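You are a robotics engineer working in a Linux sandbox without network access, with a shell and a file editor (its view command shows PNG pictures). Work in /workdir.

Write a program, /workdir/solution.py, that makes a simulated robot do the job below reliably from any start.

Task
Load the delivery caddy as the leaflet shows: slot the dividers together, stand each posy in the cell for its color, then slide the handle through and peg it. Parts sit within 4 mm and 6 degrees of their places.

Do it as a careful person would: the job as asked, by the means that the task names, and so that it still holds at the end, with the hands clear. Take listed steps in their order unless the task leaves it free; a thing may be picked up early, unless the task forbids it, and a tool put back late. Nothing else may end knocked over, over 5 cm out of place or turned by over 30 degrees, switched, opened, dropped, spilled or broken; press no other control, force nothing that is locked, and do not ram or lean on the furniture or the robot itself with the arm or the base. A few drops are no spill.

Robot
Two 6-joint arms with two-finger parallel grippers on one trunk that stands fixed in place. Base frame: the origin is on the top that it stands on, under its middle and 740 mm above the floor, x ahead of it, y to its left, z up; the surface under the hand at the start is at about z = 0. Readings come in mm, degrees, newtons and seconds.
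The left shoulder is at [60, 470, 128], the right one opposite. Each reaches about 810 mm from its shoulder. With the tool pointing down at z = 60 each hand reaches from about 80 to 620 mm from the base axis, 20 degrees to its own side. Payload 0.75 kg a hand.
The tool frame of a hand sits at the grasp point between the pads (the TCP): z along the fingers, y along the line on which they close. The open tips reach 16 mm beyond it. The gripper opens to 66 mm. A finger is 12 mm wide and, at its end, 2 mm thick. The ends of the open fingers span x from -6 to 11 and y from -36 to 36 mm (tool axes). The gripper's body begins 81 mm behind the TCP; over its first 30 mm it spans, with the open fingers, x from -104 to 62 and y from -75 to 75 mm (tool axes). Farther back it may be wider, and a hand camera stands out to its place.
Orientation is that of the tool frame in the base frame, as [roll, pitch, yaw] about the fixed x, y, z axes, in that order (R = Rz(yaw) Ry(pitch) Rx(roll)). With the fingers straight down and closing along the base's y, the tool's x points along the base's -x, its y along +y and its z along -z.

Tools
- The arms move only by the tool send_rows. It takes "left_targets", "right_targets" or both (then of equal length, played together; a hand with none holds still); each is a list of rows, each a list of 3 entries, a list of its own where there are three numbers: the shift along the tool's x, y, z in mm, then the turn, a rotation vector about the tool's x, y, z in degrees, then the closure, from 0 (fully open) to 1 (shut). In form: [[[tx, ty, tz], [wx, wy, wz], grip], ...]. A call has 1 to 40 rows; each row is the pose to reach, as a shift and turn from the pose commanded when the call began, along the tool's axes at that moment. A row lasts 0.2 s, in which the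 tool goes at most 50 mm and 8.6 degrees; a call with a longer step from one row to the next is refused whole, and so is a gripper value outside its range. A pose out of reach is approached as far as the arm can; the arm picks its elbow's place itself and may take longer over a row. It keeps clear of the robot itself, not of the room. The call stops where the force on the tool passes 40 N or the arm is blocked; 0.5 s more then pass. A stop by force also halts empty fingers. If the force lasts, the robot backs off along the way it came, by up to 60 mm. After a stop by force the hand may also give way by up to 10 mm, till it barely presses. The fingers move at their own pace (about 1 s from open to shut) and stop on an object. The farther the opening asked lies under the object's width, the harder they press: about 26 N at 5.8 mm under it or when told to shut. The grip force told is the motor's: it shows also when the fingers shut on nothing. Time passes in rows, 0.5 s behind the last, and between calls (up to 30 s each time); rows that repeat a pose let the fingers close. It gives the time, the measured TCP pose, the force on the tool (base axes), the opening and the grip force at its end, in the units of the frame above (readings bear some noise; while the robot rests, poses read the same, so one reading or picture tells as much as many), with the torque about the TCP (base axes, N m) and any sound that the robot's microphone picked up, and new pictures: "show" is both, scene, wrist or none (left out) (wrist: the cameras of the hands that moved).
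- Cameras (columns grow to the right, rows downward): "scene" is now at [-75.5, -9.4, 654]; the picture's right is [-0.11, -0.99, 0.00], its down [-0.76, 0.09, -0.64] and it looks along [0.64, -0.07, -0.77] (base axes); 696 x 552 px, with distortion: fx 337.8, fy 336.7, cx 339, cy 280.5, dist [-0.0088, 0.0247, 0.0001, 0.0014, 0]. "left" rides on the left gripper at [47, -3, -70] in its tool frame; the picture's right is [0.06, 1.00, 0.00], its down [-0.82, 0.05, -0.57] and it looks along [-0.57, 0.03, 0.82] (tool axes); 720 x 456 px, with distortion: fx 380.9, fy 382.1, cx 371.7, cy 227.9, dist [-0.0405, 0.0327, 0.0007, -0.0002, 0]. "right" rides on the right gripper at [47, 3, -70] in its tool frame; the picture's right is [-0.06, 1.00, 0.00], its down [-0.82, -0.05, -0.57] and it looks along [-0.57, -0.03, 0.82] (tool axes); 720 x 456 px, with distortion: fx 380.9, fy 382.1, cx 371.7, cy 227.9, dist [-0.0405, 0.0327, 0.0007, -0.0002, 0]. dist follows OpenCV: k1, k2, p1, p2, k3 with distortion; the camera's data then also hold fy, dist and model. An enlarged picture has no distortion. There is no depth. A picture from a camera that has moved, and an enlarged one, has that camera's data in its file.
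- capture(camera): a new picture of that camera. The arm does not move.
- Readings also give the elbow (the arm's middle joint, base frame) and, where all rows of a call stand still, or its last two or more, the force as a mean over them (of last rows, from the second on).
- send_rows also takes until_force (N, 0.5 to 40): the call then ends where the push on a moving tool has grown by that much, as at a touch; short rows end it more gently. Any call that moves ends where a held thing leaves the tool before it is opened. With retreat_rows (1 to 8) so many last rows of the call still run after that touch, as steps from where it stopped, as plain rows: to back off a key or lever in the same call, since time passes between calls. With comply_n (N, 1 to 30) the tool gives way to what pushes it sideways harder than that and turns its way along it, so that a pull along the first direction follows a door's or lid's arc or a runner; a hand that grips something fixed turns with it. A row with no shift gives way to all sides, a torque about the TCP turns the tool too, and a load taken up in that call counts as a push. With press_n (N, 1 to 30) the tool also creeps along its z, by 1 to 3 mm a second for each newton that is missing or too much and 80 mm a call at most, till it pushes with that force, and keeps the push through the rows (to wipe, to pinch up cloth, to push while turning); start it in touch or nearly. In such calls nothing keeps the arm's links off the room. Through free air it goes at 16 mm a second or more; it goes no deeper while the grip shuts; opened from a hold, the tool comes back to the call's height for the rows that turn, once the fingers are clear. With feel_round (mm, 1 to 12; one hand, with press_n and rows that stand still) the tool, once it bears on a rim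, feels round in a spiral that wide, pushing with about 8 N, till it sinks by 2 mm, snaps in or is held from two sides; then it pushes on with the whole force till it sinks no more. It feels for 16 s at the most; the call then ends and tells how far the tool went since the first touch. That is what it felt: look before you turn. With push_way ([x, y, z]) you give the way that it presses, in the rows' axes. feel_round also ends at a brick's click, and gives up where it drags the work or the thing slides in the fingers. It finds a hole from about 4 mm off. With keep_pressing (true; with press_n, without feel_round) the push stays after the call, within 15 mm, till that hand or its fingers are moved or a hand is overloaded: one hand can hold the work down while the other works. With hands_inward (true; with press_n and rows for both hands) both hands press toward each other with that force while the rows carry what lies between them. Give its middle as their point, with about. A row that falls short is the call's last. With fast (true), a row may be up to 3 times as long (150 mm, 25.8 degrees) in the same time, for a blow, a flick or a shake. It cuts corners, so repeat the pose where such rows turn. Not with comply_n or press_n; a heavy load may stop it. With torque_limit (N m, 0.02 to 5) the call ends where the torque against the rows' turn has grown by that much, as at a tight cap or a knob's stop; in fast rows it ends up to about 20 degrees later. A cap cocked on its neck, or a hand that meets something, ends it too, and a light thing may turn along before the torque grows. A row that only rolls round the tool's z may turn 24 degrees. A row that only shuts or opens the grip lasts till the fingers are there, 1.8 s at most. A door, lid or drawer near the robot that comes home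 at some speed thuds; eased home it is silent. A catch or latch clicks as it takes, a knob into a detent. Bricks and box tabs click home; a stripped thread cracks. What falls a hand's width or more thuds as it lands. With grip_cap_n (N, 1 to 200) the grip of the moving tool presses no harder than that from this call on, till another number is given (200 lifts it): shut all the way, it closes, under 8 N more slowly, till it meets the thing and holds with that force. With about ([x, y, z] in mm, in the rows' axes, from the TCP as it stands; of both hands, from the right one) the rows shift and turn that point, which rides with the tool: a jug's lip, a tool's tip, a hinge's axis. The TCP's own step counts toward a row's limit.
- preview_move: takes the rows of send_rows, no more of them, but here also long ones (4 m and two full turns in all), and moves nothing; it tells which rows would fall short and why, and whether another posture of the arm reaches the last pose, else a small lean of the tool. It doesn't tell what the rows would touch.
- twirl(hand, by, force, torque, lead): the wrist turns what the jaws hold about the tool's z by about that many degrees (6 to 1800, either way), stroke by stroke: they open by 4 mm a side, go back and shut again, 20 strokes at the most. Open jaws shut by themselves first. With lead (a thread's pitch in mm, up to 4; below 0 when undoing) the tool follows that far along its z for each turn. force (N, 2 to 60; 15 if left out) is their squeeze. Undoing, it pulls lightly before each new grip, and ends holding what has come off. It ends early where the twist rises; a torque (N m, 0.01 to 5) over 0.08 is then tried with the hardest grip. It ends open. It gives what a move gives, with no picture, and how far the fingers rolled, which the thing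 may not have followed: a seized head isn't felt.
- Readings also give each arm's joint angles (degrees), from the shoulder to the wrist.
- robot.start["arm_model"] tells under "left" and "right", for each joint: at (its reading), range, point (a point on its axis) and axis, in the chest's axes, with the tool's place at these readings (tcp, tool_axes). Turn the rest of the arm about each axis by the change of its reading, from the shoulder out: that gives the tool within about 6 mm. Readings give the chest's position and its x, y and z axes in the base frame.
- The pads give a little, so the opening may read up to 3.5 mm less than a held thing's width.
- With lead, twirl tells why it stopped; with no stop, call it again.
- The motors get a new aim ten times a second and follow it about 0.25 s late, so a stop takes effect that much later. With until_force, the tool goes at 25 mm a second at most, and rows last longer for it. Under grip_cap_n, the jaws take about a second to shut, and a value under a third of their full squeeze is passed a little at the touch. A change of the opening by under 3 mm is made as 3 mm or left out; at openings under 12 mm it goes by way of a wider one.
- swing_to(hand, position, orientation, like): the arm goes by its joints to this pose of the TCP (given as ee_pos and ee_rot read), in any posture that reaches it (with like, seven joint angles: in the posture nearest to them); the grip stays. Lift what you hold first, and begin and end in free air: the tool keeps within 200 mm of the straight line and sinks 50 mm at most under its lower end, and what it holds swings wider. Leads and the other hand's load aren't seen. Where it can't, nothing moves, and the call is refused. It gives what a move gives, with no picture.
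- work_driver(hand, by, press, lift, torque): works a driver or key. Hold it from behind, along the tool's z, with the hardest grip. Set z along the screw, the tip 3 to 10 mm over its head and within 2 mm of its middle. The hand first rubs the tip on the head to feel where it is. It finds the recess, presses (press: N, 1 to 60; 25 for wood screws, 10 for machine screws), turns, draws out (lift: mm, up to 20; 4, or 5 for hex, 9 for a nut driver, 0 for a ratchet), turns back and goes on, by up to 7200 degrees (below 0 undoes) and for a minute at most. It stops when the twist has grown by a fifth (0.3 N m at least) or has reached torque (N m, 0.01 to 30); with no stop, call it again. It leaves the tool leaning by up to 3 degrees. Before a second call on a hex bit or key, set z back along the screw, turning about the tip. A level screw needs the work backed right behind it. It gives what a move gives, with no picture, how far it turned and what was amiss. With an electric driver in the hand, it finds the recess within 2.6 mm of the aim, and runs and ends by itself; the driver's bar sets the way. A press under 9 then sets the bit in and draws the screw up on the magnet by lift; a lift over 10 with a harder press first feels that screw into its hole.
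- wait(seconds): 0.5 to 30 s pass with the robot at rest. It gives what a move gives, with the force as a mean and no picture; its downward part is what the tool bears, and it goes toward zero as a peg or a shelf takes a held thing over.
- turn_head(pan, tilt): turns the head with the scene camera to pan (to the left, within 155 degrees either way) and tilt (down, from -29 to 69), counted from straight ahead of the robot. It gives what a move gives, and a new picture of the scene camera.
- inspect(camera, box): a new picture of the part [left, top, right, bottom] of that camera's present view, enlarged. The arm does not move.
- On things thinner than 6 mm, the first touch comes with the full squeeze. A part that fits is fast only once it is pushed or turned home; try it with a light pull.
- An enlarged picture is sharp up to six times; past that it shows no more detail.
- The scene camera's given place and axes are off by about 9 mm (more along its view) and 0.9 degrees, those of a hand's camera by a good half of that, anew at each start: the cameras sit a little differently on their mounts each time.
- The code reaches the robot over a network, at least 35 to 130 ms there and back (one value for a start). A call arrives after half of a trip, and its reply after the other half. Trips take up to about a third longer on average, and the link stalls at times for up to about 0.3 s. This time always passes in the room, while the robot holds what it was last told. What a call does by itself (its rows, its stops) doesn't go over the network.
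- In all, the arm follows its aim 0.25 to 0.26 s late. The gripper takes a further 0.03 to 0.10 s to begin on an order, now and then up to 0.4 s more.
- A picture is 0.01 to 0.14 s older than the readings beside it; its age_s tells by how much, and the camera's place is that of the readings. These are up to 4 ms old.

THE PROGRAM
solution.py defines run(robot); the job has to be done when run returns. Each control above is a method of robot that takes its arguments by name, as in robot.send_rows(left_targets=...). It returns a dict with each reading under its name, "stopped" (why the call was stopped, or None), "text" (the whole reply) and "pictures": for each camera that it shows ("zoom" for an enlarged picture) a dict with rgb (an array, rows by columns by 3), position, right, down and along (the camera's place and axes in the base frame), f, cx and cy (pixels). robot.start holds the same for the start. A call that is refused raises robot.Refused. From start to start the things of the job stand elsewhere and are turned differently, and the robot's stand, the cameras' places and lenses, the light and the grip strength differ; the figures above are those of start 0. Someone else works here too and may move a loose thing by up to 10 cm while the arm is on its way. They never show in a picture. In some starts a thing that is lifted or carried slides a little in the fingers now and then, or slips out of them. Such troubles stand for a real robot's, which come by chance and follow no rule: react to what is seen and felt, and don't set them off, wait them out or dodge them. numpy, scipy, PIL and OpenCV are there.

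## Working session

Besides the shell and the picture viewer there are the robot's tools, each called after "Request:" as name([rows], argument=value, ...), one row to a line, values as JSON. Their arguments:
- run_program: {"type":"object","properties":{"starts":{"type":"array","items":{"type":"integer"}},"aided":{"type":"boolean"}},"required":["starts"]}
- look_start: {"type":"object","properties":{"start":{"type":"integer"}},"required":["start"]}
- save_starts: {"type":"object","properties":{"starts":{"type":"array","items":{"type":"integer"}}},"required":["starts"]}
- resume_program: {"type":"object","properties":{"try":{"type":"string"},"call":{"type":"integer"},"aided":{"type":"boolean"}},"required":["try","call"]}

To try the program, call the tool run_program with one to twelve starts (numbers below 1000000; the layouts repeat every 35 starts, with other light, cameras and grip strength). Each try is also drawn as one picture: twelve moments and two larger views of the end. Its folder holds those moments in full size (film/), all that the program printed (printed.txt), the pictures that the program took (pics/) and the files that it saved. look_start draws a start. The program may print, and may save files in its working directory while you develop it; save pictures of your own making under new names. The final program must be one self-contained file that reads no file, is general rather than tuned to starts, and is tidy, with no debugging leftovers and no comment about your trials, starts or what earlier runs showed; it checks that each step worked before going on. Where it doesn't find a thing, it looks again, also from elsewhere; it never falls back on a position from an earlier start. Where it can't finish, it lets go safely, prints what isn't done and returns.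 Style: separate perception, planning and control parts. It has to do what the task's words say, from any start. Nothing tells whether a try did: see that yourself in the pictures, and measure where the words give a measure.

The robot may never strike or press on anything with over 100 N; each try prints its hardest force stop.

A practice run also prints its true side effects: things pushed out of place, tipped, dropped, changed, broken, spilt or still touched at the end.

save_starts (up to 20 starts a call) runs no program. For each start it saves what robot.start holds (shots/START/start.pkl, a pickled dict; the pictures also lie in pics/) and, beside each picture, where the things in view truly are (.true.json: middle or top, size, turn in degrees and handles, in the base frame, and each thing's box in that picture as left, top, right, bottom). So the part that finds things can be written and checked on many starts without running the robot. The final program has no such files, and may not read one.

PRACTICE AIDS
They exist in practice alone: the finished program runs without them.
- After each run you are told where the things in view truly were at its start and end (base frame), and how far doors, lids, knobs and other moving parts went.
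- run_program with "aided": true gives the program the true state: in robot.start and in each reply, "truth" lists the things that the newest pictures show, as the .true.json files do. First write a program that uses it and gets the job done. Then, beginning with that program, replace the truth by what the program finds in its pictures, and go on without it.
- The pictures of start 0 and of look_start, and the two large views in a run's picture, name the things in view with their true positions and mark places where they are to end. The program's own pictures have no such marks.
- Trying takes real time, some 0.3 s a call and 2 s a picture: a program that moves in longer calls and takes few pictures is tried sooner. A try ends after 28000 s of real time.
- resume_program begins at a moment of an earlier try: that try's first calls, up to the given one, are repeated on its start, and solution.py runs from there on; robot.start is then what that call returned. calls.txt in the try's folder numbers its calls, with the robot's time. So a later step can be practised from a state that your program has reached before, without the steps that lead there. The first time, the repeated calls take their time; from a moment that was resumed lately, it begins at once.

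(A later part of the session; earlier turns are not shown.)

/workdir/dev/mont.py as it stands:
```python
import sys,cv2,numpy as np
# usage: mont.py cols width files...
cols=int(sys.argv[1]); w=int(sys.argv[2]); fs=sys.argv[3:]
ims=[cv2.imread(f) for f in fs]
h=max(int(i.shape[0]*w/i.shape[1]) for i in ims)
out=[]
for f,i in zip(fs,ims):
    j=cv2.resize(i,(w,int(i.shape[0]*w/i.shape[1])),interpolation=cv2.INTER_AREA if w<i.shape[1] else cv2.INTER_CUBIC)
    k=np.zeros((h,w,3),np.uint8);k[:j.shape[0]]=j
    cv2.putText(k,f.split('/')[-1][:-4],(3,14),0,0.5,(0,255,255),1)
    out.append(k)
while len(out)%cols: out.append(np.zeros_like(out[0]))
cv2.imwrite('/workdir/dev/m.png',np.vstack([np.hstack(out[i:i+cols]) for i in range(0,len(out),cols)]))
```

Request:
run_program(starts=[2031,2032,2033,2034,2035,2036,2037,2038,2039,2040,2041,2042])

```text
start 2031: the program ran to its end; ended at 758 s after 588 calls; force stops 0; side effects: none; picture: runs/041_start2031/film.png
truly, at the start (base frame, mm): delivery caddy middle [377.0, 38.0, 87.0], turned -83.0 degrees; long divider middle [409.0, 358.0, 28.0], turned -11.0 degrees; short divider middle [329.0, 337.0, 28.0], turned -11.0 degrees; short divider middle [476.0, 309.0, 28.0], turned -11.0 degrees; short divider middle [395.0, 288.0, 28.0], turned -11.0 degrees; table posy middle [373.0, -313.0, 62.0], turned -93.0 degrees; table posy middle [572.0, -256.0, 62.0], turned -81.0 degrees; table posy middle [475.0, -321.0, 62.0], turned -174.0 degrees; table posy middle [120.0, -158.0, 62.0], turned -153.0 degrees; table posy middle [251.0, -368.0, 62.0], turned -171.0 degrees; table posy middle [428.0, -180.0, 62.0], turned -101.0 degrees; table posy middle [247.0, -218.0, 62.0], turned 168.0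 degrees; table posy middle [341.0, -174.0, 62.0], turned -57.0 degrees; handle bar middle [238.0, 27.0, 9.0], turned 93.0 degrees; handle peg middle [167.0, 33.0, 8.0], turned -47.0 degrees; handle peg middle [197.0, 105.0, 8.0], turned -108.0 degrees
truly, at the end (base frame, mm): delivery caddy middle [377.0, 38.0, 87.0], turned -83.0 degrees; long divider middle [377.0, 38.0, 32.0], turned -83.0 degrees; short divider middle [370.0, 101.0, 32.0], turned 7.0 degrees; short divider middle [378.0, 38.0, 32.0], turned 7.0 degrees; short divider middle [385.0, -25.0, 32.0], turned 7.0 degrees; table posy middle [405.0, 73.0, 72.0], turned -6.0 degrees; table posy middle [342.0, 66.0, 72.0], turned -26.0 degrees; table posy middle [349.0, 5.0, 72.0], turned -117.0 degrees; table posy middle [396.0, 136.0, 72.0], turned 153.0 degrees; table posy middle [357.0, -59.0, 72.0], turned -165.0 degrees; table posy middle [335.0, 128.0, 72.0], turned -93.0 degrees; table posy middle [414.0, 11.0, 72.0], turned -135.0 degrees; table posy middle [420.0, -52.0, 72.0], turned -72.0 degrees; handle bar middle [378.0, 37.0, 151.0], turned 97.0 degrees; handle peg middle [360.0, 181.0, 157.0], turned -9.0 degrees; handle peg middle [396.0, -107.0, 157.0], turned -159.0 degrees
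Setback: the bar has been moved.
The caddy is loaded.

start 2032: the program ran to its end; ended at 901 s after 601 calls; force stops 0; side effects: none; picture: runs/041_start2032/film.png
truly, at the start (base frame, mm): delivery caddy middle [336.0, 162.0, 87.0], turned 93.0 degrees; long divider middle [403.0, 546.0, 28.0], turned 6.0 degrees; short divider middle [332.0, 502.0, 28.0], turned 6.0 degrees; short divider middle [481.0, 517.0, 28.0], turned 6.0 degrees; short divider middle [410.0, 474.0, 28.0], turned 6.0 degrees; table posy middle [414.0, -34.0, 62.0], turned 172.0 degrees; table posy middle [542.0, -186.0, 62.0], turned -20.0 degrees; table posy middle [505.0, -77.0, 62.0], turned -46.0 degrees; table posy middle [134.0, -45.0, 62.0], turned 45.0 degrees; table posy middle [144.0, -159.0, 62.0], turned -158.0 degrees; table posy middle [405.0, -123.0, 62.0], turned -35.0 degrees; table posy middle [310.0, -29.0, 62.0], turned 84.0 degrees; table posy middle [224.0, -61.0, 62.0], turned 115.0 degrees; handle bar middle [104.0, 220.0, 9.0], turned 73.0 degrees; handle peg middle [281.0, 393.0, 8.0], turned -97.0 degrees; handle peg middle [216.0, 188.0, 8.0], turned 111.0 degrees
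truly, at the end (base frame, mm): delivery caddy middle [335.0, 162.0, 87.0], turned 93.0 degrees; long divider middle [336.0, 162.0, 32.0], turned -87.0 degrees; short divider middle [332.0, 226.0, 32.0], turned 3.0 degrees; short divider middle [336.0, 162.0, 32.0], turned 3.0 degrees; short divider middle [339.0, 99.0, 32.0], turned 3.0 degrees; table posy middle [299.0, 256.0, 72.0], turned -155.0 degrees; table posy middle [301.0, 194.0, 72.0], turned 49.0 degrees; table posy middle [305.0, 128.0, 72.0], turned -42.0 degrees; table posy middle [360.0, 258.0, 72.0], turned -142.0 degrees; table posy middle [310.0, 66.0, 72.0], turned -85.0 degrees; table posy middle [365.0, 195.0, 72.0], turned 27.0 degrees; table posy middle [368.0, 134.0, 72.0], turned 77.0 degrees; table posy middle [372.0, 70.0, 72.0], turned 48.0 degrees; handle bar middle [336.0, 161.0, 151.0], turned 93.0 degrees; handle peg middle [328.0, 306.0, 157.0], turned -13.0 degrees; handle peg middle [344.0, 16.0, 157.0], turned -161.0 degrees
The caddy is loaded.

start 2033: the program ran to its end; ended at 968 s after 677 calls; force stops 0; side effects: none; picture: runs/041_start2033/film.png
truly, at the start (base frame, mm): delivery caddy middle [345.0, 80.0, 87.0], turned -90.0 degrees; long divider middle [452.0, 409.0, 28.0], turned -3.0 degrees; short divider middle [376.0, 377.0, 28.0], turned -3.0 degrees; short divider middle [525.0, 369.0, 28.0], turned -3.0 degrees; short divider middle [449.0, 337.0, 28.0], turned -3.0 degrees; table posy middle [171.0, -189.0, 62.0], turned 8.0 degrees; table posy middle [294.0, -133.0, 62.0], turned 82.0 degrees; table posy middle [366.0, -121.0, 62.0], turned 88.0 degrees; table posy middle [513.0, -193.0, 62.0], turned 79.0 degrees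; table posy middle [657.0, -240.0, 62.0], turned 109.0 degrees; table posy middle [473.0, -73.0, 62.0], turned 171.0 degrees; table posy middle [469.0, 115.0, 62.0], turned -175.0 degrees; table posy middle [400.0, -252.0, 62.0], turned 84.0 degrees; handle bar middle [126.0, 103.0, 9.0], turned 70.0 degrees; handle peg middle [338.0, 247.0, 8.0], turned -24.0 degrees; handle peg middle [417.0, 260.0, 8.0], turned 84.0 degrees
truly, at the end (base frame, mm): delivery caddy middle [249.0, 58.0, 87.0], turned -83.0 degrees; long divider middle [249.0, 58.0, 32.0], turned -83.0 degrees; short divider middle [257.0, -5.0, 32.0], turned 7.0 degrees; short divider middle [241.0, 121.0, 32.0], turned 7.0 degrees; short divider middle [249.0, 57.0, 32.0], turned 7.0 degrees; table posy middle [277.0, 93.0, 72.0], turned 6.0 degrees; table posy middle [284.0, 31.0, 72.0], turned 98.0 degrees; table posy middle [293.0, -32.0, 72.0], turned 87.0 degrees; table posy middle [229.0, -39.0, 72.0], turned -16.0 degrees; table posy middle [269.0, 156.0, 72.0], turned -174.0 degrees; table posy middle [207.0, 148.0, 72.0], turned -141.0 degrees; table posy middle [214.0, 84.0, 72.0], turned -167.0 degrees; table posy middle [222.0, 23.0, 72.0], turned 81.0 degrees; handle bar middle [249.0, 57.0, 151.0], turned 98.0 degrees; handle peg middle [230.0, 201.0, 157.0], turned -6.0 degrees; handle peg middle [269.0, -87.0, 157.0], turned -157.0 degrees
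Setback: the caddy has been moved.
The caddy is loaded.

start 2034: the program ran to its end; ended at 805 s after 562 calls; force stops 0; side effects: none; picture: runs/041_start2034/film.png
truly, at the start (base frame, mm): delivery caddy middle [359.0, 14.0, 87.0], turned -91.0 degrees; long divider middle [386.0, 365.0, 28.0], turned -2.0 degrees; short divider middle [309.0, 332.0, 28.0], turned -2.0 degrees; short divider middle [459.0, 326.0, 28.0], turned -2.0 degrees; short divider middle [383.0, 293.0, 28.0], turned -2.0 degrees; table posy middle [463.0, -319.0, 62.0], turned 150.0 degrees; table posy middle [371.0, -318.0, 62.0], turned 97.0 degrees; table posy middle [547.0, -314.0, 62.0], turned -165.0 degrees; table posy middle [76.0, -156.0, 62.0], turned -98.0 degrees; table posy middle [68.0, -253.0, 62.0], turned -94.0 degrees; table posy middle [323.0, -217.0, 62.0], turned 130.0 degrees; table posy middle [131.0, -37.0, 62.0], turned 16.0 degrees; table posy middle [153.0, -298.0, 62.0], turned 103.0 degrees; handle bar middle [227.0, 61.0, 9.0], turned -91.0 degrees; handle peg middle [185.0, 381.0, 8.0], turned -173.0 degrees; handle peg middle [172.0, 95.0, 8.0], turned -88.0 degrees
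truly, at the end (base frame, mm): delivery caddy middle [359.0, 14.0, 87.0], turned -91.0 degrees; long divider middle [359.0, 14.0, 32.0], turned -91.0 degrees; short divider middle [360.0, 78.0, 32.0], turned -1.0 degrees; short divider middle [358.0, 13.0, 32.0], turned -1.0 degrees; short divider middle [357.0, -49.0, 32.0], turned -1.0 degrees; table posy middle [329.0, 110.0, 72.0], turned -101.0 degrees; table posy middle [391.0, -17.0, 72.0], turned 135.0 degrees; table posy middle [327.0, -16.0, 72.0], turned -136.0 degrees; table posy middle [393.0, 109.0, 72.0], turned -161.0 degrees; table posy middle [325.0, -80.0, 72.0], turned -114.0 degrees; table posy middle [391.0, 45.0, 72.0], turned 159.0 degrees; table posy middle [329.0, 48.0, 72.0], turned 7.0 degrees; table posy middle [389.0, -81.0, 72.0], turned -79.0 degrees; handle bar middle [359.0, 14.0, 151.0], turned -91.0 degrees; handle peg middle [357.0, -132.0, 157.0], turned 163.0 degrees; handle peg middle [362.0, 159.0, 157.0], turned -15.0 degrees
The caddy is loaded.

start 2035: the program ran to its end; ended at 800 s after 603 calls; force stops 0; side effects: none; picture: runs/041_start2035/film.png
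truly, at the start (base frame, mm): delivery caddy middle [320.0, 158.0, 87.0], turned -88.0 degrees; long divider middle [394.0, 468.0, 28.0], turned -5.0 degrees; short divider middle [316.0, 439.0, 28.0], turned -5.0 degrees; short divider middle [465.0, 425.0, 28.0], turned -5.0 degrees; short divider middle [387.0, 397.0, 28.0], turned -5.0 degrees; table posy middle [454.0, -192.0, 62.0], turned -5.0 degrees; table posy middle [129.0, -5.0, 62.0], turned -104.0 degrees; table posy middle [473.0, 157.0, 62.0], turned -98.0 degrees; table posy middle [87.0, 104.0, 62.0], turned 127.0 degrees; table posy middle [127.0, -203.0, 62.0], turned 143.0 degrees; table posy middle [374.0, -85.0, 62.0], turned 180.0 degrees; table posy middle [249.0, -191.0, 62.0], turned -157.0 degrees; table posy middle [449.0, 2.0, 62.0], turned 16.0 degrees; handle bar middle [199.0, 104.0, 9.0], turned -92.0 degrees; handle peg middle [178.0, 402.0, 8.0], turned 7.0 degrees; handle peg middle [151.0, 352.0, 8.0], turned 98.0 degrees
truly, at the end (base frame, mm): delivery caddy middle [320.0, 158.0, 87.0], turned -88.0 degrees; long divider middle [319.0, 158.0, 32.0], turned -88.0 degrees; short divider middle [319.0, 158.0, 32.0], turned 2.0 degrees; short divider middle [318.0, 221.0, 32.0], turned 2.0 degrees; short divider middle [321.0, 95.0, 32.0], turned 2.0 degrees; table posy middle [285.0, 252.0, 72.0], turned 89.0 degrees; table posy middle [353.0, 128.0, 72.0], turned -102.0 degrees; table posy middle [292.0, 126.0, 72.0], turned -15.0 degrees; table posy middle [349.0, 252.0, 72.0], turned -151.0 degrees; table posy middle [291.0, 59.0, 72.0], turned 174.0 degrees; table posy middle [349.0, 191.0, 72.0], turned -128.0 degrees; table posy middle [286.0, 189.0, 72.0], turned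 166.0 degrees; table posy middle [356.0, 65.0, 72.0], turned -22.0 degrees; handle bar middle [320.0, 157.0, 151.0], turned -88.0 degrees; handle peg middle [315.0, 302.0, 157.0], turned 5.0 degrees; handle peg middle [324.0, 12.0, 157.0], turned 167.0 degrees
The caddy is loaded.

start 2036: the program ran to its end; ended at 761 s after 571 calls; force stops 0; side effects: none; picture: runs/041_start2036/film.png
truly, at the start (base frame, mm): delivery caddy middle [398.0, 57.0, 87.0], turned -86.0 degrees; long divider middle [389.0, 345.0, 28.0], turned 5.0 degrees; short divider middle [317.0, 303.0, 28.0], turned 5.0 degrees; short divider middle [466.0, 315.0, 28.0], turned 5.0 degrees; short divider middle [394.0, 273.0, 28.0], turned 5.0 degrees; table posy middle [104.0, -121.0, 62.0], turned 148.0 degrees; table posy middle [454.0, -146.0, 62.0], turned 170.0 degrees; table posy middle [323.0, -330.0, 62.0], turned 163.0 degrees; table posy middle [499.0, -296.0, 62.0], turned -104.0 degrees; table posy middle [69.0, -208.0, 62.0], turned 23.0 degrees; table posy middle [410.0, -278.0, 62.0], turned -175.0 degrees; table posy middle [368.0, -147.0, 62.0], turned 163.0 degrees; table posy middle [170.0, -227.0, 62.0], turned -107.0 degrees; handle bar middle [268.0, 9.0, 9.0], turned -97.0 degrees; handle peg middle [131.0, 118.0, 8.0], turned -153.0 degrees; handle peg middle [302.0, 415.0, 8.0], turned 36.0 degrees
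truly, at the end (base frame, mm): delivery caddy middle [398.0, 57.0, 87.0], turned -86.0 degrees; long divider middle [399.0, 56.0, 32.0], turned -86.0 degrees; short divider middle [402.0, -7.0, 32.0], turned 4.0 degrees; short divider middle [399.0, 56.0, 32.0], turned 4.0 degrees; short divider middle [395.0, 120.0, 32.0], turned 4.0 degrees; table posy middle [430.0, 91.0, 72.0], turned 146.0 degrees; table posy middle [365.0, 86.0, 72.0], turned 146.0 degrees; table posy middle [370.0, 24.0, 72.0], turned -153.0 degrees; table posy middle [372.0, -38.0, 72.0], turned -130.0 degrees; table posy middle [424.0, 154.0, 72.0], turned 118.0 degrees; table posy middle [362.0, 148.0, 72.0], turned -72.0 degrees; table posy middle [433.0, 28.0, 72.0], turned 168.0 degrees; table posy middle [436.0, -36.0, 72.0], turned -93.0 degrees; handle bar middle [398.0, 57.0, 151.0], turned -86.0 degrees; handle peg middle [407.0, -89.0, 157.0], turned -174.0 degrees; handle peg middle [389.0, 202.0, 157.0], turned 4.0 degrees
Setback: the bar slipped out of the right hand.
The caddy is loaded.

start 2037: the program ran to its end; ended at 781 s after 575 calls; force stops 0; side effects: none; picture: runs/041_start2037/film.png
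truly, at the start (base frame, mm): delivery caddy middle [330.0, 9.0, 87.0], turned -89.0 degrees; long divider middle [400.0, 331.0, 28.0], turned 0.0 degrees; short divider middle [325.0, 295.0, 28.0], turned 0.0 degrees; short divider middle [475.0, 295.0, 28.0], turned 0.0 degrees; short divider middle [400.0, 259.0, 28.0], turned 0.0 degrees; table posy middle [461.0, -60.0, 62.0], turned -99.0 degrees; table posy middle [330.0, -248.0, 62.0], turned 109.0 degrees; table posy middle [456.0, -287.0, 62.0], turned -35.0 degrees; table posy middle [231.0, -228.0, 62.0], turned 60.0 degrees; table posy middle [68.0, -201.0, 62.0], turned -3.0 degrees; table posy middle [206.0, -317.0, 62.0], turned -101.0 degrees; table posy middle [469.0, -155.0, 62.0], turned 11.0 degrees; table posy middle [164.0, -70.0, 62.0], turned -104.0 degrees; handle bar middle [220.0, 30.0, 9.0], turned -90.0 degrees; handle peg middle [481.0, 383.0, 8.0], turned -8.0 degrees; handle peg middle [132.0, 81.0, 8.0], turned -59.0 degrees
truly, at the end (base frame, mm): delivery caddy middle [330.0, 10.0, 87.0], turned -89.0 degrees; long divider middle [329.0, 10.0, 32.0], turned -89.0 degrees; short divider middle [331.0, -54.0, 32.0], turned 1.0 degrees; short divider middle [329.0, 73.0, 32.0], turned 1.0 degrees; short divider middle [330.0, 10.0, 32.0], turned 1.0 degrees; table posy middle [361.0, 41.0, 72.0], turned -38.0 degrees; table posy middle [361.0, -22.0, 72.0], turned 99.0 degrees; table posy middle [299.0, -23.0, 72.0], turned -5.0 degrees; table posy middle [299.0, -85.0, 72.0], turned 41.0 degrees; table posy middle [360.0, 104.0, 72.0], turned -52.0 degrees; table posy middle [297.0, 104.0, 72.0], turned -171.0 degrees; table posy middle [299.0, 41.0, 72.0], turned -9.0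 degrees; table posy middle [363.0, -82.0, 72.0], turned -102.0 degrees; handle bar middle [330.0, 10.0, 151.0], turned -89.0 degrees; handle peg middle [328.0, 155.0, 157.0], turned -1.0 degrees; handle peg middle [333.0, -135.0, 157.0], turned -158.0 degrees
The caddy is loaded.

start 2038: the program ran to its end; ended at 826 s after 617 calls; force stops 0; side effects: none; picture: runs/041_start2038/film.png
truly, at the start (base frame, mm): delivery caddy middle [329.0, -29.0, 87.0], turned -90.0 degrees; long divider middle [404.0, 329.0, 28.0], turned -11.0 degrees; short divider middle [324.0, 307.0, 28.0], turned -11.0 degrees; short divider middle [471.0, 279.0, 28.0], turned -11.0 degrees; short divider middle [391.0, 258.0, 28.0], turned -11.0 degrees; table posy middle [419.0, -370.0, 62.0], turned -91.0 degrees; table posy middle [250.0, -277.0, 62.0], turned -79.0 degrees; table posy middle [477.0, -279.0, 62.0], turned -77.0 degrees; table posy middle [69.0, -106.0, 62.0], turned -108.0 degrees; table posy middle [282.0, -373.0, 62.0], turned 40.0 degrees; table posy middle [558.0, -286.0, 62.0], turned -107.0 degrees; table posy middle [382.0, -223.0, 62.0], turned -85.0 degrees; table posy middle [168.0, -287.0, 62.0], turned -111.0 degrees; handle bar middle [183.0, -42.0, 9.0], turned -78.0 degrees; handle peg middle [441.0, 207.0, 8.0], turned -38.0 degrees; handle peg middle [397.0, 143.0, 8.0], turned 110.0 degrees
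truly, at the end (base frame, mm): delivery caddy middle [329.0, -28.0, 87.0], turned -90.0 degrees; long divider middle [329.0, -28.0, 32.0], turned -90.0 degrees; short divider middle [330.0, -28.0, 32.0], turned 0.0 degrees; short divider middle [330.0, 35.0, 32.0], turned 0.0 degrees; short divider middle [329.0, -92.0, 32.0], turned 0.0 degrees; table posy middle [360.0, 5.0, 72.0], turned -1.0 degrees; table posy middle [297.0, 4.0, 72.0], turned -29.0 degrees; table posy middle [298.0, -58.0, 72.0], turned -67.0 degrees; table posy middle [298.0, -123.0, 72.0], turned -38.0 degrees; table posy middle [361.0, 68.0, 72.0], turned 49.0 degrees; table posy middle [297.0, 69.0, 72.0], turned -147.0 degrees; table posy middle [363.0, -59.0, 72.0], turned -83.0 degrees; table posy middle [360.0, -121.0, 72.0], turned -153.0 degrees; handle bar middle [329.0, -28.0, 151.0], turned -90.0 degrees; handle peg middle [329.0, -174.0, 157.0], turned 165.0 degrees; handle peg middle [329.0, 117.0, 157.0], turned -17.0 degrees
The caddy is loaded.

start 2039: the program ran to its end; ended at 910 s after 627 calls; force stops 0; side effects: none; picture: runs/041_start2039/film.png
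truly, at the start (base frame, mm): delivery caddy middle [328.0, 26.0, 87.0], turned -86.0 degrees; long divider middle [452.0, 367.0, 28.0], turned -13.0 degrees; short divider middle [371.0, 349.0, 28.0], turned -13.0 degrees; short divider middle [517.0, 314.0, 28.0], turned -13.0 degrees; short divider middle [435.0, 297.0, 28.0], turned -13.0 degrees; table posy middle [558.0, -386.0, 62.0], turned -117.0 degrees; table posy middle [466.0, -76.0, 62.0], turned 37.0 degrees; table posy middle [377.0, -194.0, 62.0], turned -114.0 degrees; table posy middle [104.0, 7.0, 62.0], turned -96.0 degrees; table posy middle [211.0, -195.0, 62.0], turned -171.0 degrees; table posy middle [470.0, -167.0, 62.0], turned -103.0 degrees; table posy middle [330.0, -332.0, 62.0], turned 40.0 degrees; table posy middle [143.0, -94.0, 62.0], turned -144.0 degrees; handle bar middle [214.0, 30.0, 9.0], turned -92.0 degrees; handle peg middle [485.0, 211.0, 8.0], turned 140.0 degrees; handle peg middle [310.0, 207.0, 8.0], turned -166.0 degrees
truly, at the end (base frame, mm): delivery caddy middle [328.0, 26.0, 87.0], turned -86.0 degrees; long divider middle [328.0, 26.0, 32.0], turned -86.0 degrees; short divider middle [332.0, -37.0, 32.0], turned 4.0 degrees; short divider middle [325.0, 90.0, 32.0], turned 4.0 degrees; short divider middle [328.0, 27.0, 32.0], turned 4.0 degrees; table posy middle [358.0, 61.0, 72.0], turned -33.0 degrees; table posy middle [295.0, 55.0, 72.0], turned 0.0 degrees; table posy middle [299.0, -6.0, 72.0], turned -109.0 degrees; table posy middle [302.0, -70.0, 72.0], turned -38.0 degrees; table posy middle [354.0, 123.0, 72.0], turned 172.0 degrees; table posy middle [291.0, 120.0, 72.0], turned -119.0 degrees; table posy middle [361.0, -3.0, 72.0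], turned 75.0 degrees; table posy middle [366.0, -66.0, 72.0], turned -110.0 degrees; handle bar middle [329.0, 26.0, 151.0], turned -86.0 degrees; handle peg middle [339.0, -119.0, 157.0], turned -158.0 degrees; handle peg middle [319.0, 170.0, 157.0], turned -41.0 degrees
Setback: the fingers missed the white posy.
The caddy is loaded.

start 2040: the program ran to its end; ended at 866 s after 603 calls; force stops 0; side effects: none; picture: runs/041_start2040/film.png
truly, at the start (base frame, mm): delivery caddy middle [342.0, 21.0, 87.0], turned -85.0 degrees; long divider middle [420.0, 372.0, 28.0], turned 9.0 degrees; short divider middle [351.0, 325.0, 28.0], turned 9.0 degrees; short divider middle [499.0, 349.0, 28.0], turned 9.0 degrees; short divider middle [431.0, 301.0, 28.0], turned 9.0 degrees; table posy middle [568.0, -255.0, 62.0], turned 45.0 degrees; table posy middle [233.0, -319.0, 62.0], turned -30.0 degrees; table posy middle [667.0, -296.0, 62.0], turned 0.0 degrees; table posy middle [75.0, -297.0, 62.0], turned 71.0 degrees; table posy middle [151.0, -65.0, 62.0], turned 127.0 degrees; table posy middle [381.0, -310.0, 62.0], turned 99.0 degrees; table posy middle [382.0, -196.0, 62.0], turned 68.0 degrees; table posy middle [116.0, -194.0, 62.0], turned 102.0 degrees; handle bar middle [229.0, 13.0, 9.0], turned -88.0 degrees; handle peg middle [122.0, 106.0, 8.0], turned -165.0 degrees; handle peg middle [439.0, 192.0, 8.0], turned 75.0 degrees
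truly, at the end (base frame, mm): delivery caddy middle [342.0, 21.0, 87.0], turned -85.0 degrees; long divider middle [342.0, 21.0, 32.0], turned -85.0 degrees; short divider middle [347.0, -43.0, 32.0], turned 5.0 degrees; short divider middle [336.0, 84.0, 32.0], turned 5.0 degrees; short divider middle [341.0, 21.0, 32.0], turned 5.0 degrees; table posy middle [370.0, 55.0, 72.0], turned 71.0 degrees; table posy middle [307.0, 51.0, 72.0], turned 46.0 degrees; table posy middle [313.0, -12.0, 72.0], turned 15.0 degrees; table posy middle [318.0, -75.0, 72.0], turned 46.0 degrees; table posy middle [365.0, 119.0, 72.0], turned 92.0 degrees; table posy middle [302.0, 114.0, 72.0], turned -176.0 degrees; table posy middle [376.0, -5.0, 72.0], turned 73.0 degrees; table posy middle [382.0, -71.0, 72.0], turned 97.0 degrees; handle bar middle [343.0, 21.0, 151.0], turned -85.0 degrees; handle peg middle [330.0, 165.0, 157.0], turned 7.0 degrees; handle peg middle [355.0, -124.0, 157.0], turned 150.0 degrees
Setback: the peg is not where it was expected.
The caddy is loaded.

start 2041: the program ran to its end; ended at 856 s after 578 calls; force stops 0; side effects: none; picture: runs/041_start2041/film.png
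truly, at the start (base frame, mm): delivery caddy middle [323.0, 158.0, 87.0], turned -81.0 degrees; long divider middle [442.0, 441.0, 28.0], turned 4.0 degrees; short divider middle [370.0, 400.0, 28.0], turned 4.0 degrees; short divider middle [519.0, 411.0, 28.0], turned 4.0 degrees; short divider middle [447.0, 369.0, 28.0], turned 4.0 degrees; table posy middle [300.0, -245.0, 62.0], turned 75.0 degrees; table posy middle [395.0, -31.0, 62.0], turned 174.0 degrees; table posy middle [426.0, -208.0, 62.0], turned -87.0 degrees; table posy middle [330.0, -163.0, 62.0], turned 154.0 degrees; table posy middle [254.0, -42.0, 62.0], turned 22.0 degrees; table posy middle [94.0, 1.0, 62.0], turned 15.0 degrees; table posy middle [598.0, -158.0, 62.0], turned -83.0 degrees; table posy middle [142.0, -109.0, 62.0], turned -95.0 degrees; handle bar middle [461.0, 51.0, 9.0], turned -95.0 degrees; handle peg middle [218.0, 518.0, 8.0], turned -106.0 degrees; handle peg middle [115.0, 150.0, 8.0], turned -172.0 degrees
truly, at the end (base frame, mm): delivery caddy middle [323.0, 158.0, 87.0], turned -81.0 degrees; long divider middle [324.0, 158.0, 32.0], turned -81.0 degrees; short divider middle [333.0, 95.0, 32.0], turned 9.0 degrees; short divider middle [314.0, 222.0, 32.0], turned 9.0 degrees; short divider middle [324.0, 159.0, 32.0], turned 9.0 degrees; table posy middle [349.0, 195.0, 72.0], turned 164.0 degrees; table posy middle [360.0, 132.0, 72.0], turned 173.0 degrees; table posy middle [297.0, 123.0, 72.0], turned -78.0 degrees; table posy middle [308.0, 60.0, 72.0], turned 173.0 degrees; table posy middle [340.0, 256.0, 72.0], turned 122.0 degrees; table posy middle [278.0, 246.0, 72.0], turned -157.0 degrees; table posy middle [288.0, 185.0, 72.0], turned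 -95.0 degrees; table posy middle [369.0, 70.0, 72.0], turned -68.0 degrees; handle bar middle [324.0, 158.0, 151.0], turned -81.0 degrees; handle peg middle [346.0, 15.0, 157.0], turned 157.0 degrees; handle peg middle [302.0, 303.0, 157.0], turned 7.0 degrees
The caddy is loaded.

start 2042: the program ran to its end; ended at 843 s after 607 calls; force stops 0; side effects: none; picture: runs/041_start2042/film.png
truly, at the start (base frame, mm): delivery caddy middle [303.0, 1.0, 87.0], turned -103.0 degrees; long divider middle [376.0, 293.0, 28.0], turned -5.0 degrees; short divider middle [298.0, 264.0, 28.0], turned -5.0 degrees; short divider middle [448.0, 252.0, 28.0], turned -5.0 degrees; short divider middle [370.0, 222.0, 28.0], turned -5.0 degrees; table posy middle [108.0, -176.0, 62.0], turned 86.0 degrees; table posy middle [242.0, -212.0, 62.0], turned 44.0 degrees; table posy middle [372.0, -311.0, 62.0], turned 88.0 degrees; table posy middle [139.0, -291.0, 62.0], turned -45.0 degrees; table posy middle [279.0, -355.0, 62.0], turned 122.0 degrees; table posy middle [511.0, -301.0, 62.0], turned -145.0 degrees; table posy middle [485.0, -421.0, 62.0], turned 96.0 degrees; table posy middle [-1.0, -322.0, 62.0], turned 170.0 degrees; handle bar middle [179.0, -33.0, 9.0], turned -90.0 degrees; handle peg middle [124.0, 83.0, 8.0], turned -146.0 degrees; handle peg middle [125.0, 336.0, 8.0], turned -153.0 degrees
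truly, at the end (base frame, mm): delivery caddy middle [303.0, 1.0, 87.0], turned -103.0 degrees; long divider middle [302.0, 1.0, 32.0], turned 77.0 degrees; short divider middle [288.0, -61.0, 32.0], turned -13.0 degrees; short divider middle [317.0, 63.0, 32.0], turned -13.0 degrees; short divider middle [302.0, 1.0, 32.0], turned -13.0 degrees; table posy middle [340.0, 25.0, 72.0], turned 124.0 degrees; table posy middle [328.0, -37.0, 72.0], turned 30.0 degrees; table posy middle [312.0, -99.0, 72.0], turned 85.0 degrees; table posy middle [355.0, 85.0, 72.0], turned -88.0 degrees; table posy middle [251.0, -84.0, 72.0], turned 127.0 degrees; table posy middle [293.0, 101.0, 72.0], turned -81.0 degrees; table posy middle [279.0, 40.0, 72.0], turned 174.0 degrees; table posy middle [265.0, -21.0, 72.0], turned 159.0 degrees; handle bar middle [303.0, 3.0, 151.0], turned -103.0 degrees; handle peg middle [336.0, 145.0, 157.0], turned -10.0 degrees; handle peg middle [269.0, -139.0, 158.0], turned 158.0 degrees
The caddy is loaded.
```

```bash
cd /workdir; python3 dev/meas.py <<'E'
2031 377 38 -83|377 38 -83|370 101 7 378 38 7 385 -25 7|405 73 342 66 349 5 396 136 357 -59 335 128 414 11 420 -52|378 37 97|360 181 396 -107
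2032 335 162 93|336 162 -87|332 226 3 336 162 3 339 99 3|299 256 301 194 305 128 360 258 310 66 365 195 368 134 372 70|336 161 93|328 306 344 16
2033 249 58 -83|249 58 -83|257 -5 7 241 121 7 249 57 7|277 93 284 31 293 -32 229 -39 269 156 207 148 214 84 222 23|249 57 98|230 201 269 -87
2034 359 14 -91|359 14 -91|360 78 -1 358 13 -1 357 -49 -1|329 110 391 -17 327 -16 393 109 325 -80 391 45 329 48 389 -81|359 14 -91|357 -132 362 159
2035 320 158 -88|319 158 -88|319 158 2 318 221 2 321 95 2|285 252 353 128 292 126 349 252 291 59 349 191 286 189 356 65|320 157 -88|315 302 324 12
2036 398 57 -86|399 56 -86|402 -7 4 399 56 4 395 120 4|430 91 365 86 370 24 372 -38 424 154 362 148 433 28 436 -36|398 57 -86|407 -89 389 202
2037 330 10 -89|329 10 -89|331 -54 1 329 73 1 330 10 1|361 41 361 -22 299 -23 299 -85 360 104 297 104 299 41 363 -82|330 10 -89|328 155 333 -135
2038 329 -28 -90|329 -28 -90|330 -28 0 330 35 0 329 -92 0|360 5 297 4 298 -58 298 -123 361 68 297 69 363 -59 360 -121|329 -28 -90|329 -174 329 117
2039 328 26 -86|328 26 -86|332 -37 4 325 90 4 328 27 4|358 61 295 55 299 -6 302 -70 354 123 291 120 361 -3 366 -66|329 26 -86|339 -119 319 170
2040 342 21 -85|342 21 -85|347 -43 5 336 84 5 341 21 5|370 55 307 51 313 -12 318 -75 365 119 302 114 376 -5 382 -71|343 21 -85|330 165 355 -124
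2041 323 158 -81|324 158 -81|333 95 9 314 222 9 324 159 9|349 195 360 132 297 123 308 60 340 256 278 246 288 185 369 70|324 158 -81|346 15 302 303
2042 303 1 -103|302 1 77|288 -61 -13 317 63 -13 302 1 -13|340 25 328 -37 312 -99 355 85 251 -84 293 101 279 40 265 -21|303 3 -103|336 145 269 -139
E
ls runs/041_start2042/pics/*.png | tail -12 | xargs -n1 basename | tr '\n' ' '; python3 dev/mont.py 3 560 $(ls runs/041_start2042/pics/*.png | tail -9)
```

```text
2031 div 1.0 posy 2.2 bar 1.4 peg 2.1 turn 0 OK  bar x 1.1
2032 div 1.1 posy 2.4 bar 1.4 peg 1.9 turn 0 OK  bar x 1.1
2033 div 1.0 posy 1.4 bar 1.0 peg 2.3 turn 1 OK  bar x 1.0
2034 div 1.4 posy 2.2 bar 0.0 peg 1.1 turn 0 OK  bar x 0.0
2035 div 1.2 posy 3.6 bar 1.0 peg 1.9 turn 0 OK  bar x 1.0
2036 div 1.4 posy 2.8 bar 0.0 peg 1.3 turn 0 OK  bar x 0.0
2037 div 1.0 posy 1.9 bar 0.0 peg 1.1 turn 0 OK  bar x 0.0
2038 div 1.0 posy 2.5 bar 0.0 peg 1.0 turn 0 OK  bar x 0.0
2039 div 1.8 posy 2.2 bar 1.0 peg 2.0 turn 0 OK  bar x 0.1
2040 div 1.3 posy 2.6 bar 1.0 peg 1.6 turn 0 OK  bar x 0.1
2041 div 2.0 posy 1.4 bar 1.0 peg 2.0 turn 0 OK  bar x 0.2
2042 div 1.0 posy 1.6 bar 2.0 peg 2.5 turn 0 OK  bar x -1.9
624_zoom.png 625_zoom.png 626_right.png 632_zoom.png 633_zoom.png 634_right.png 639_zoom.png 640_zoom.png 641_right.png 643_zoom.png 644_zoom.png 645_zoom.png 
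```

View /workdir/dev/m.png

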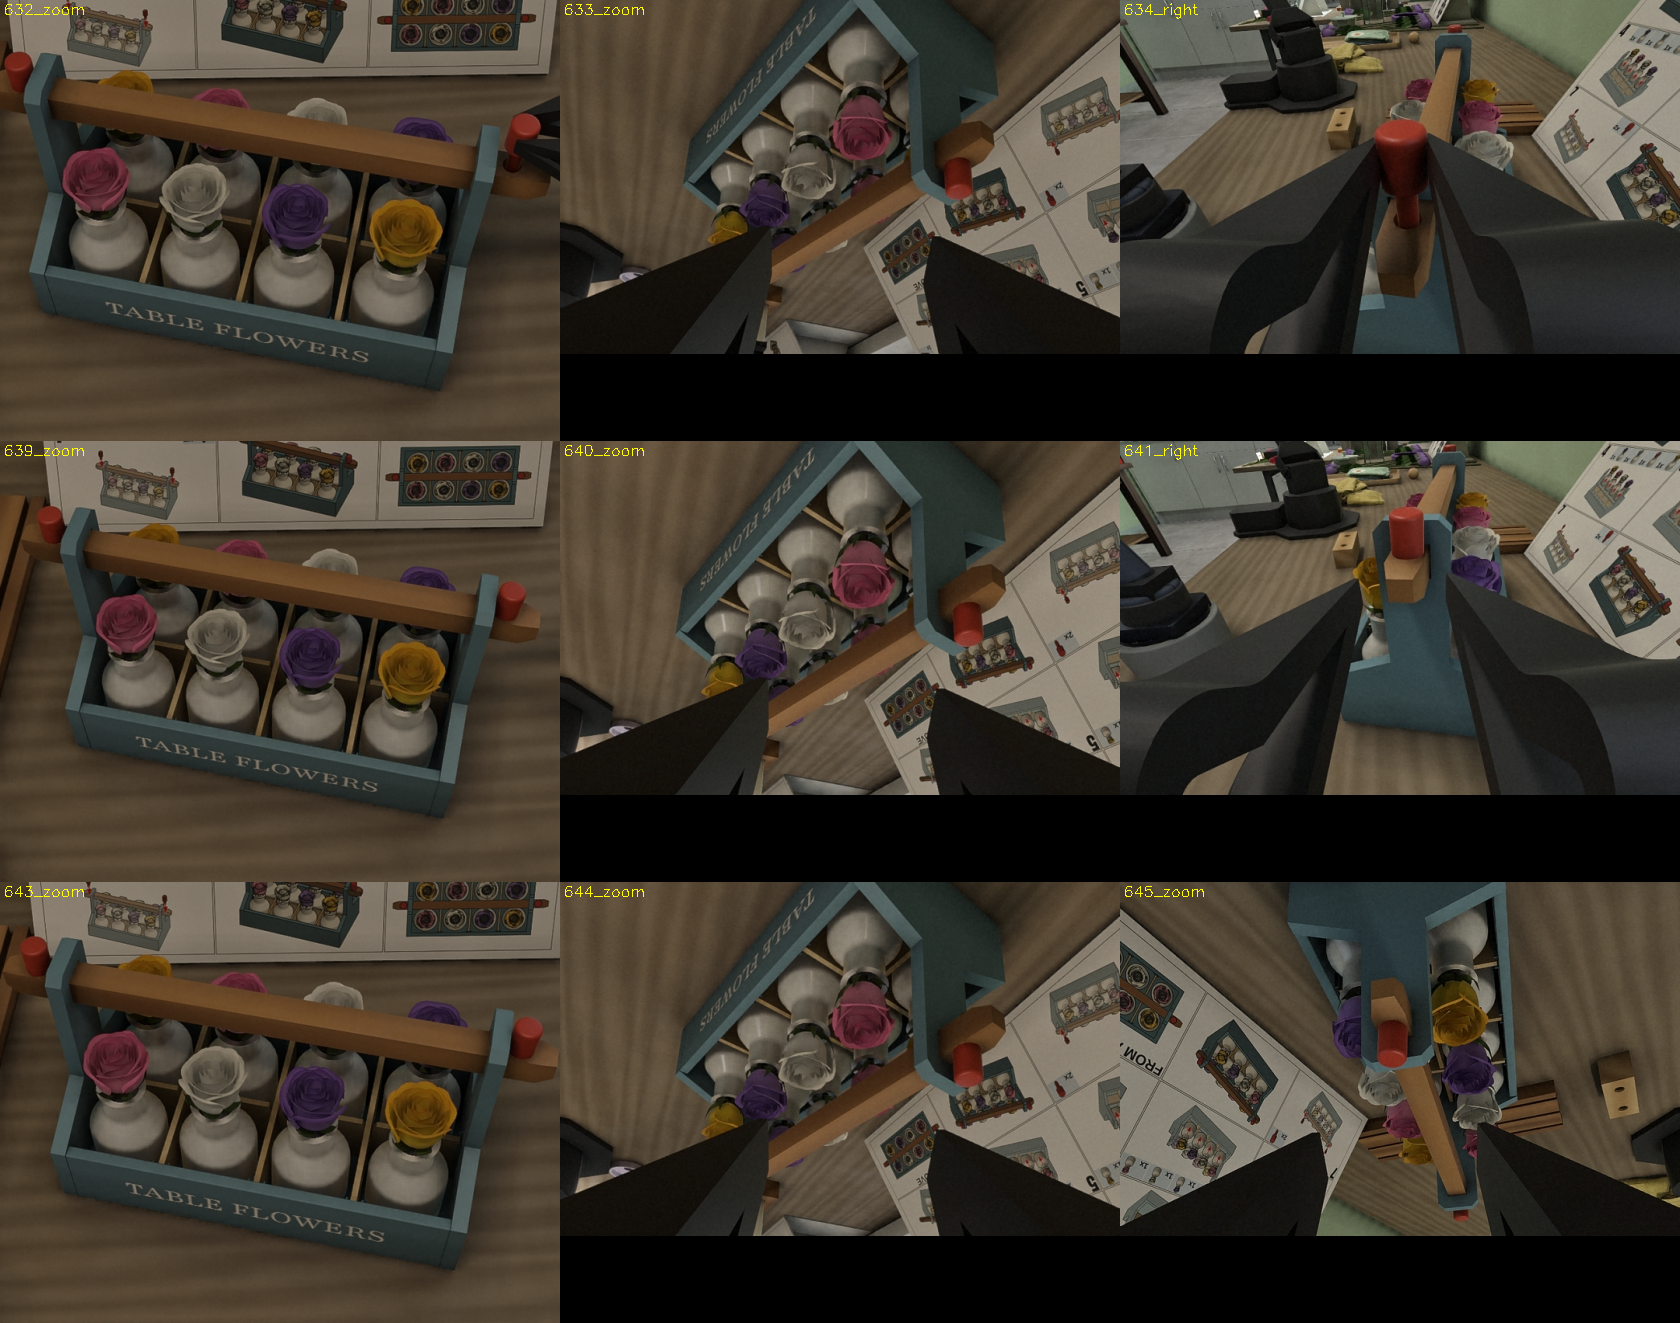

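```bash
cd /workdir && md5sum solution.py dev/v4_clean.py && wc -l solution.py && cat dev/meas.py && ls runs | tail -5
```

```text
43ba4e1a5a6a72b9669b28dbf21dcb1f  solution.py
43ba4e1a5a6a72b9669b28dbf21dcb1f  dev/v4_clean.py
2172 solution.py
"""lines: start  caddy x y yaw | long x y yaw | 3 shorts x y yaw | 8 posies x y | bar x y yaw | 2 pegs x y"""
import sys,numpy as np
COL='pink white purple yellow yellow pink white purple'.split()
CELLS=[(c,(i-1.5)*63,y) for row,y in (('yellow pink white purple',31.5),('pink white purple yellow',-31.5)) for i,c in enumerate(row.split())]
for l in sys.stdin:
    v=list(map(float,l.replace('|',' ').split())); n=int(v[0]); c=np.array(v[1:3]); yaw=v[3]-180*(v[3]>0); a=np.radians(yaw)
    R=np.array([[np.cos(a),np.sin(a)],[-np.sin(a),np.cos(a)]]); loc=lambda p:R@(np.array(p[:2])-c); turn=lambda t,w:abs((t-yaw-w+90)%180-90)
    D=np.reshape(v[4:16],(4,3)); P=np.reshape(v[16:32],(8,2)); B=v[32:35]; G=np.reshape(v[35:39],(2,2)); N=np.linalg.norm
    div=[N(loc(D[0]))]+[N(p-(x,0)) for p,x in zip(sorted(map(loc,D[1:]),key=lambda p:p[0]),(-63,0,63))]
    best=[min((N(loc(p)-(x,y)),i) for i,(k,x,y) in enumerate(CELLS) if k==col) for p,col in zip(P,COL)]
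    peg=[N(p-(x,0)) for p,x in zip(sorted(map(loc,G),key=lambda p:p[0]),(-146,146))]
    ang=max([turn(D[0,2],0),turn(B[2],0)]+[turn(d[2],90) for d in D[1:]]); worst=max(div+peg+[b[0] for b in best]+[N(loc(B))])
    print(n,f'div {max(div):.1f} posy {max(best)[0]:.1f} bar {N(loc(B)):.1f} peg {max(peg):.1f} turn {ang:.0f}','OK' if worst<4 and ang<6 and len({b[1] for b in best})==8 else 'BAD',' bar x',loc(B)[0].round(1))
041_start2038
041_start2039
041_start2040
041_start2041
041_start2042
```

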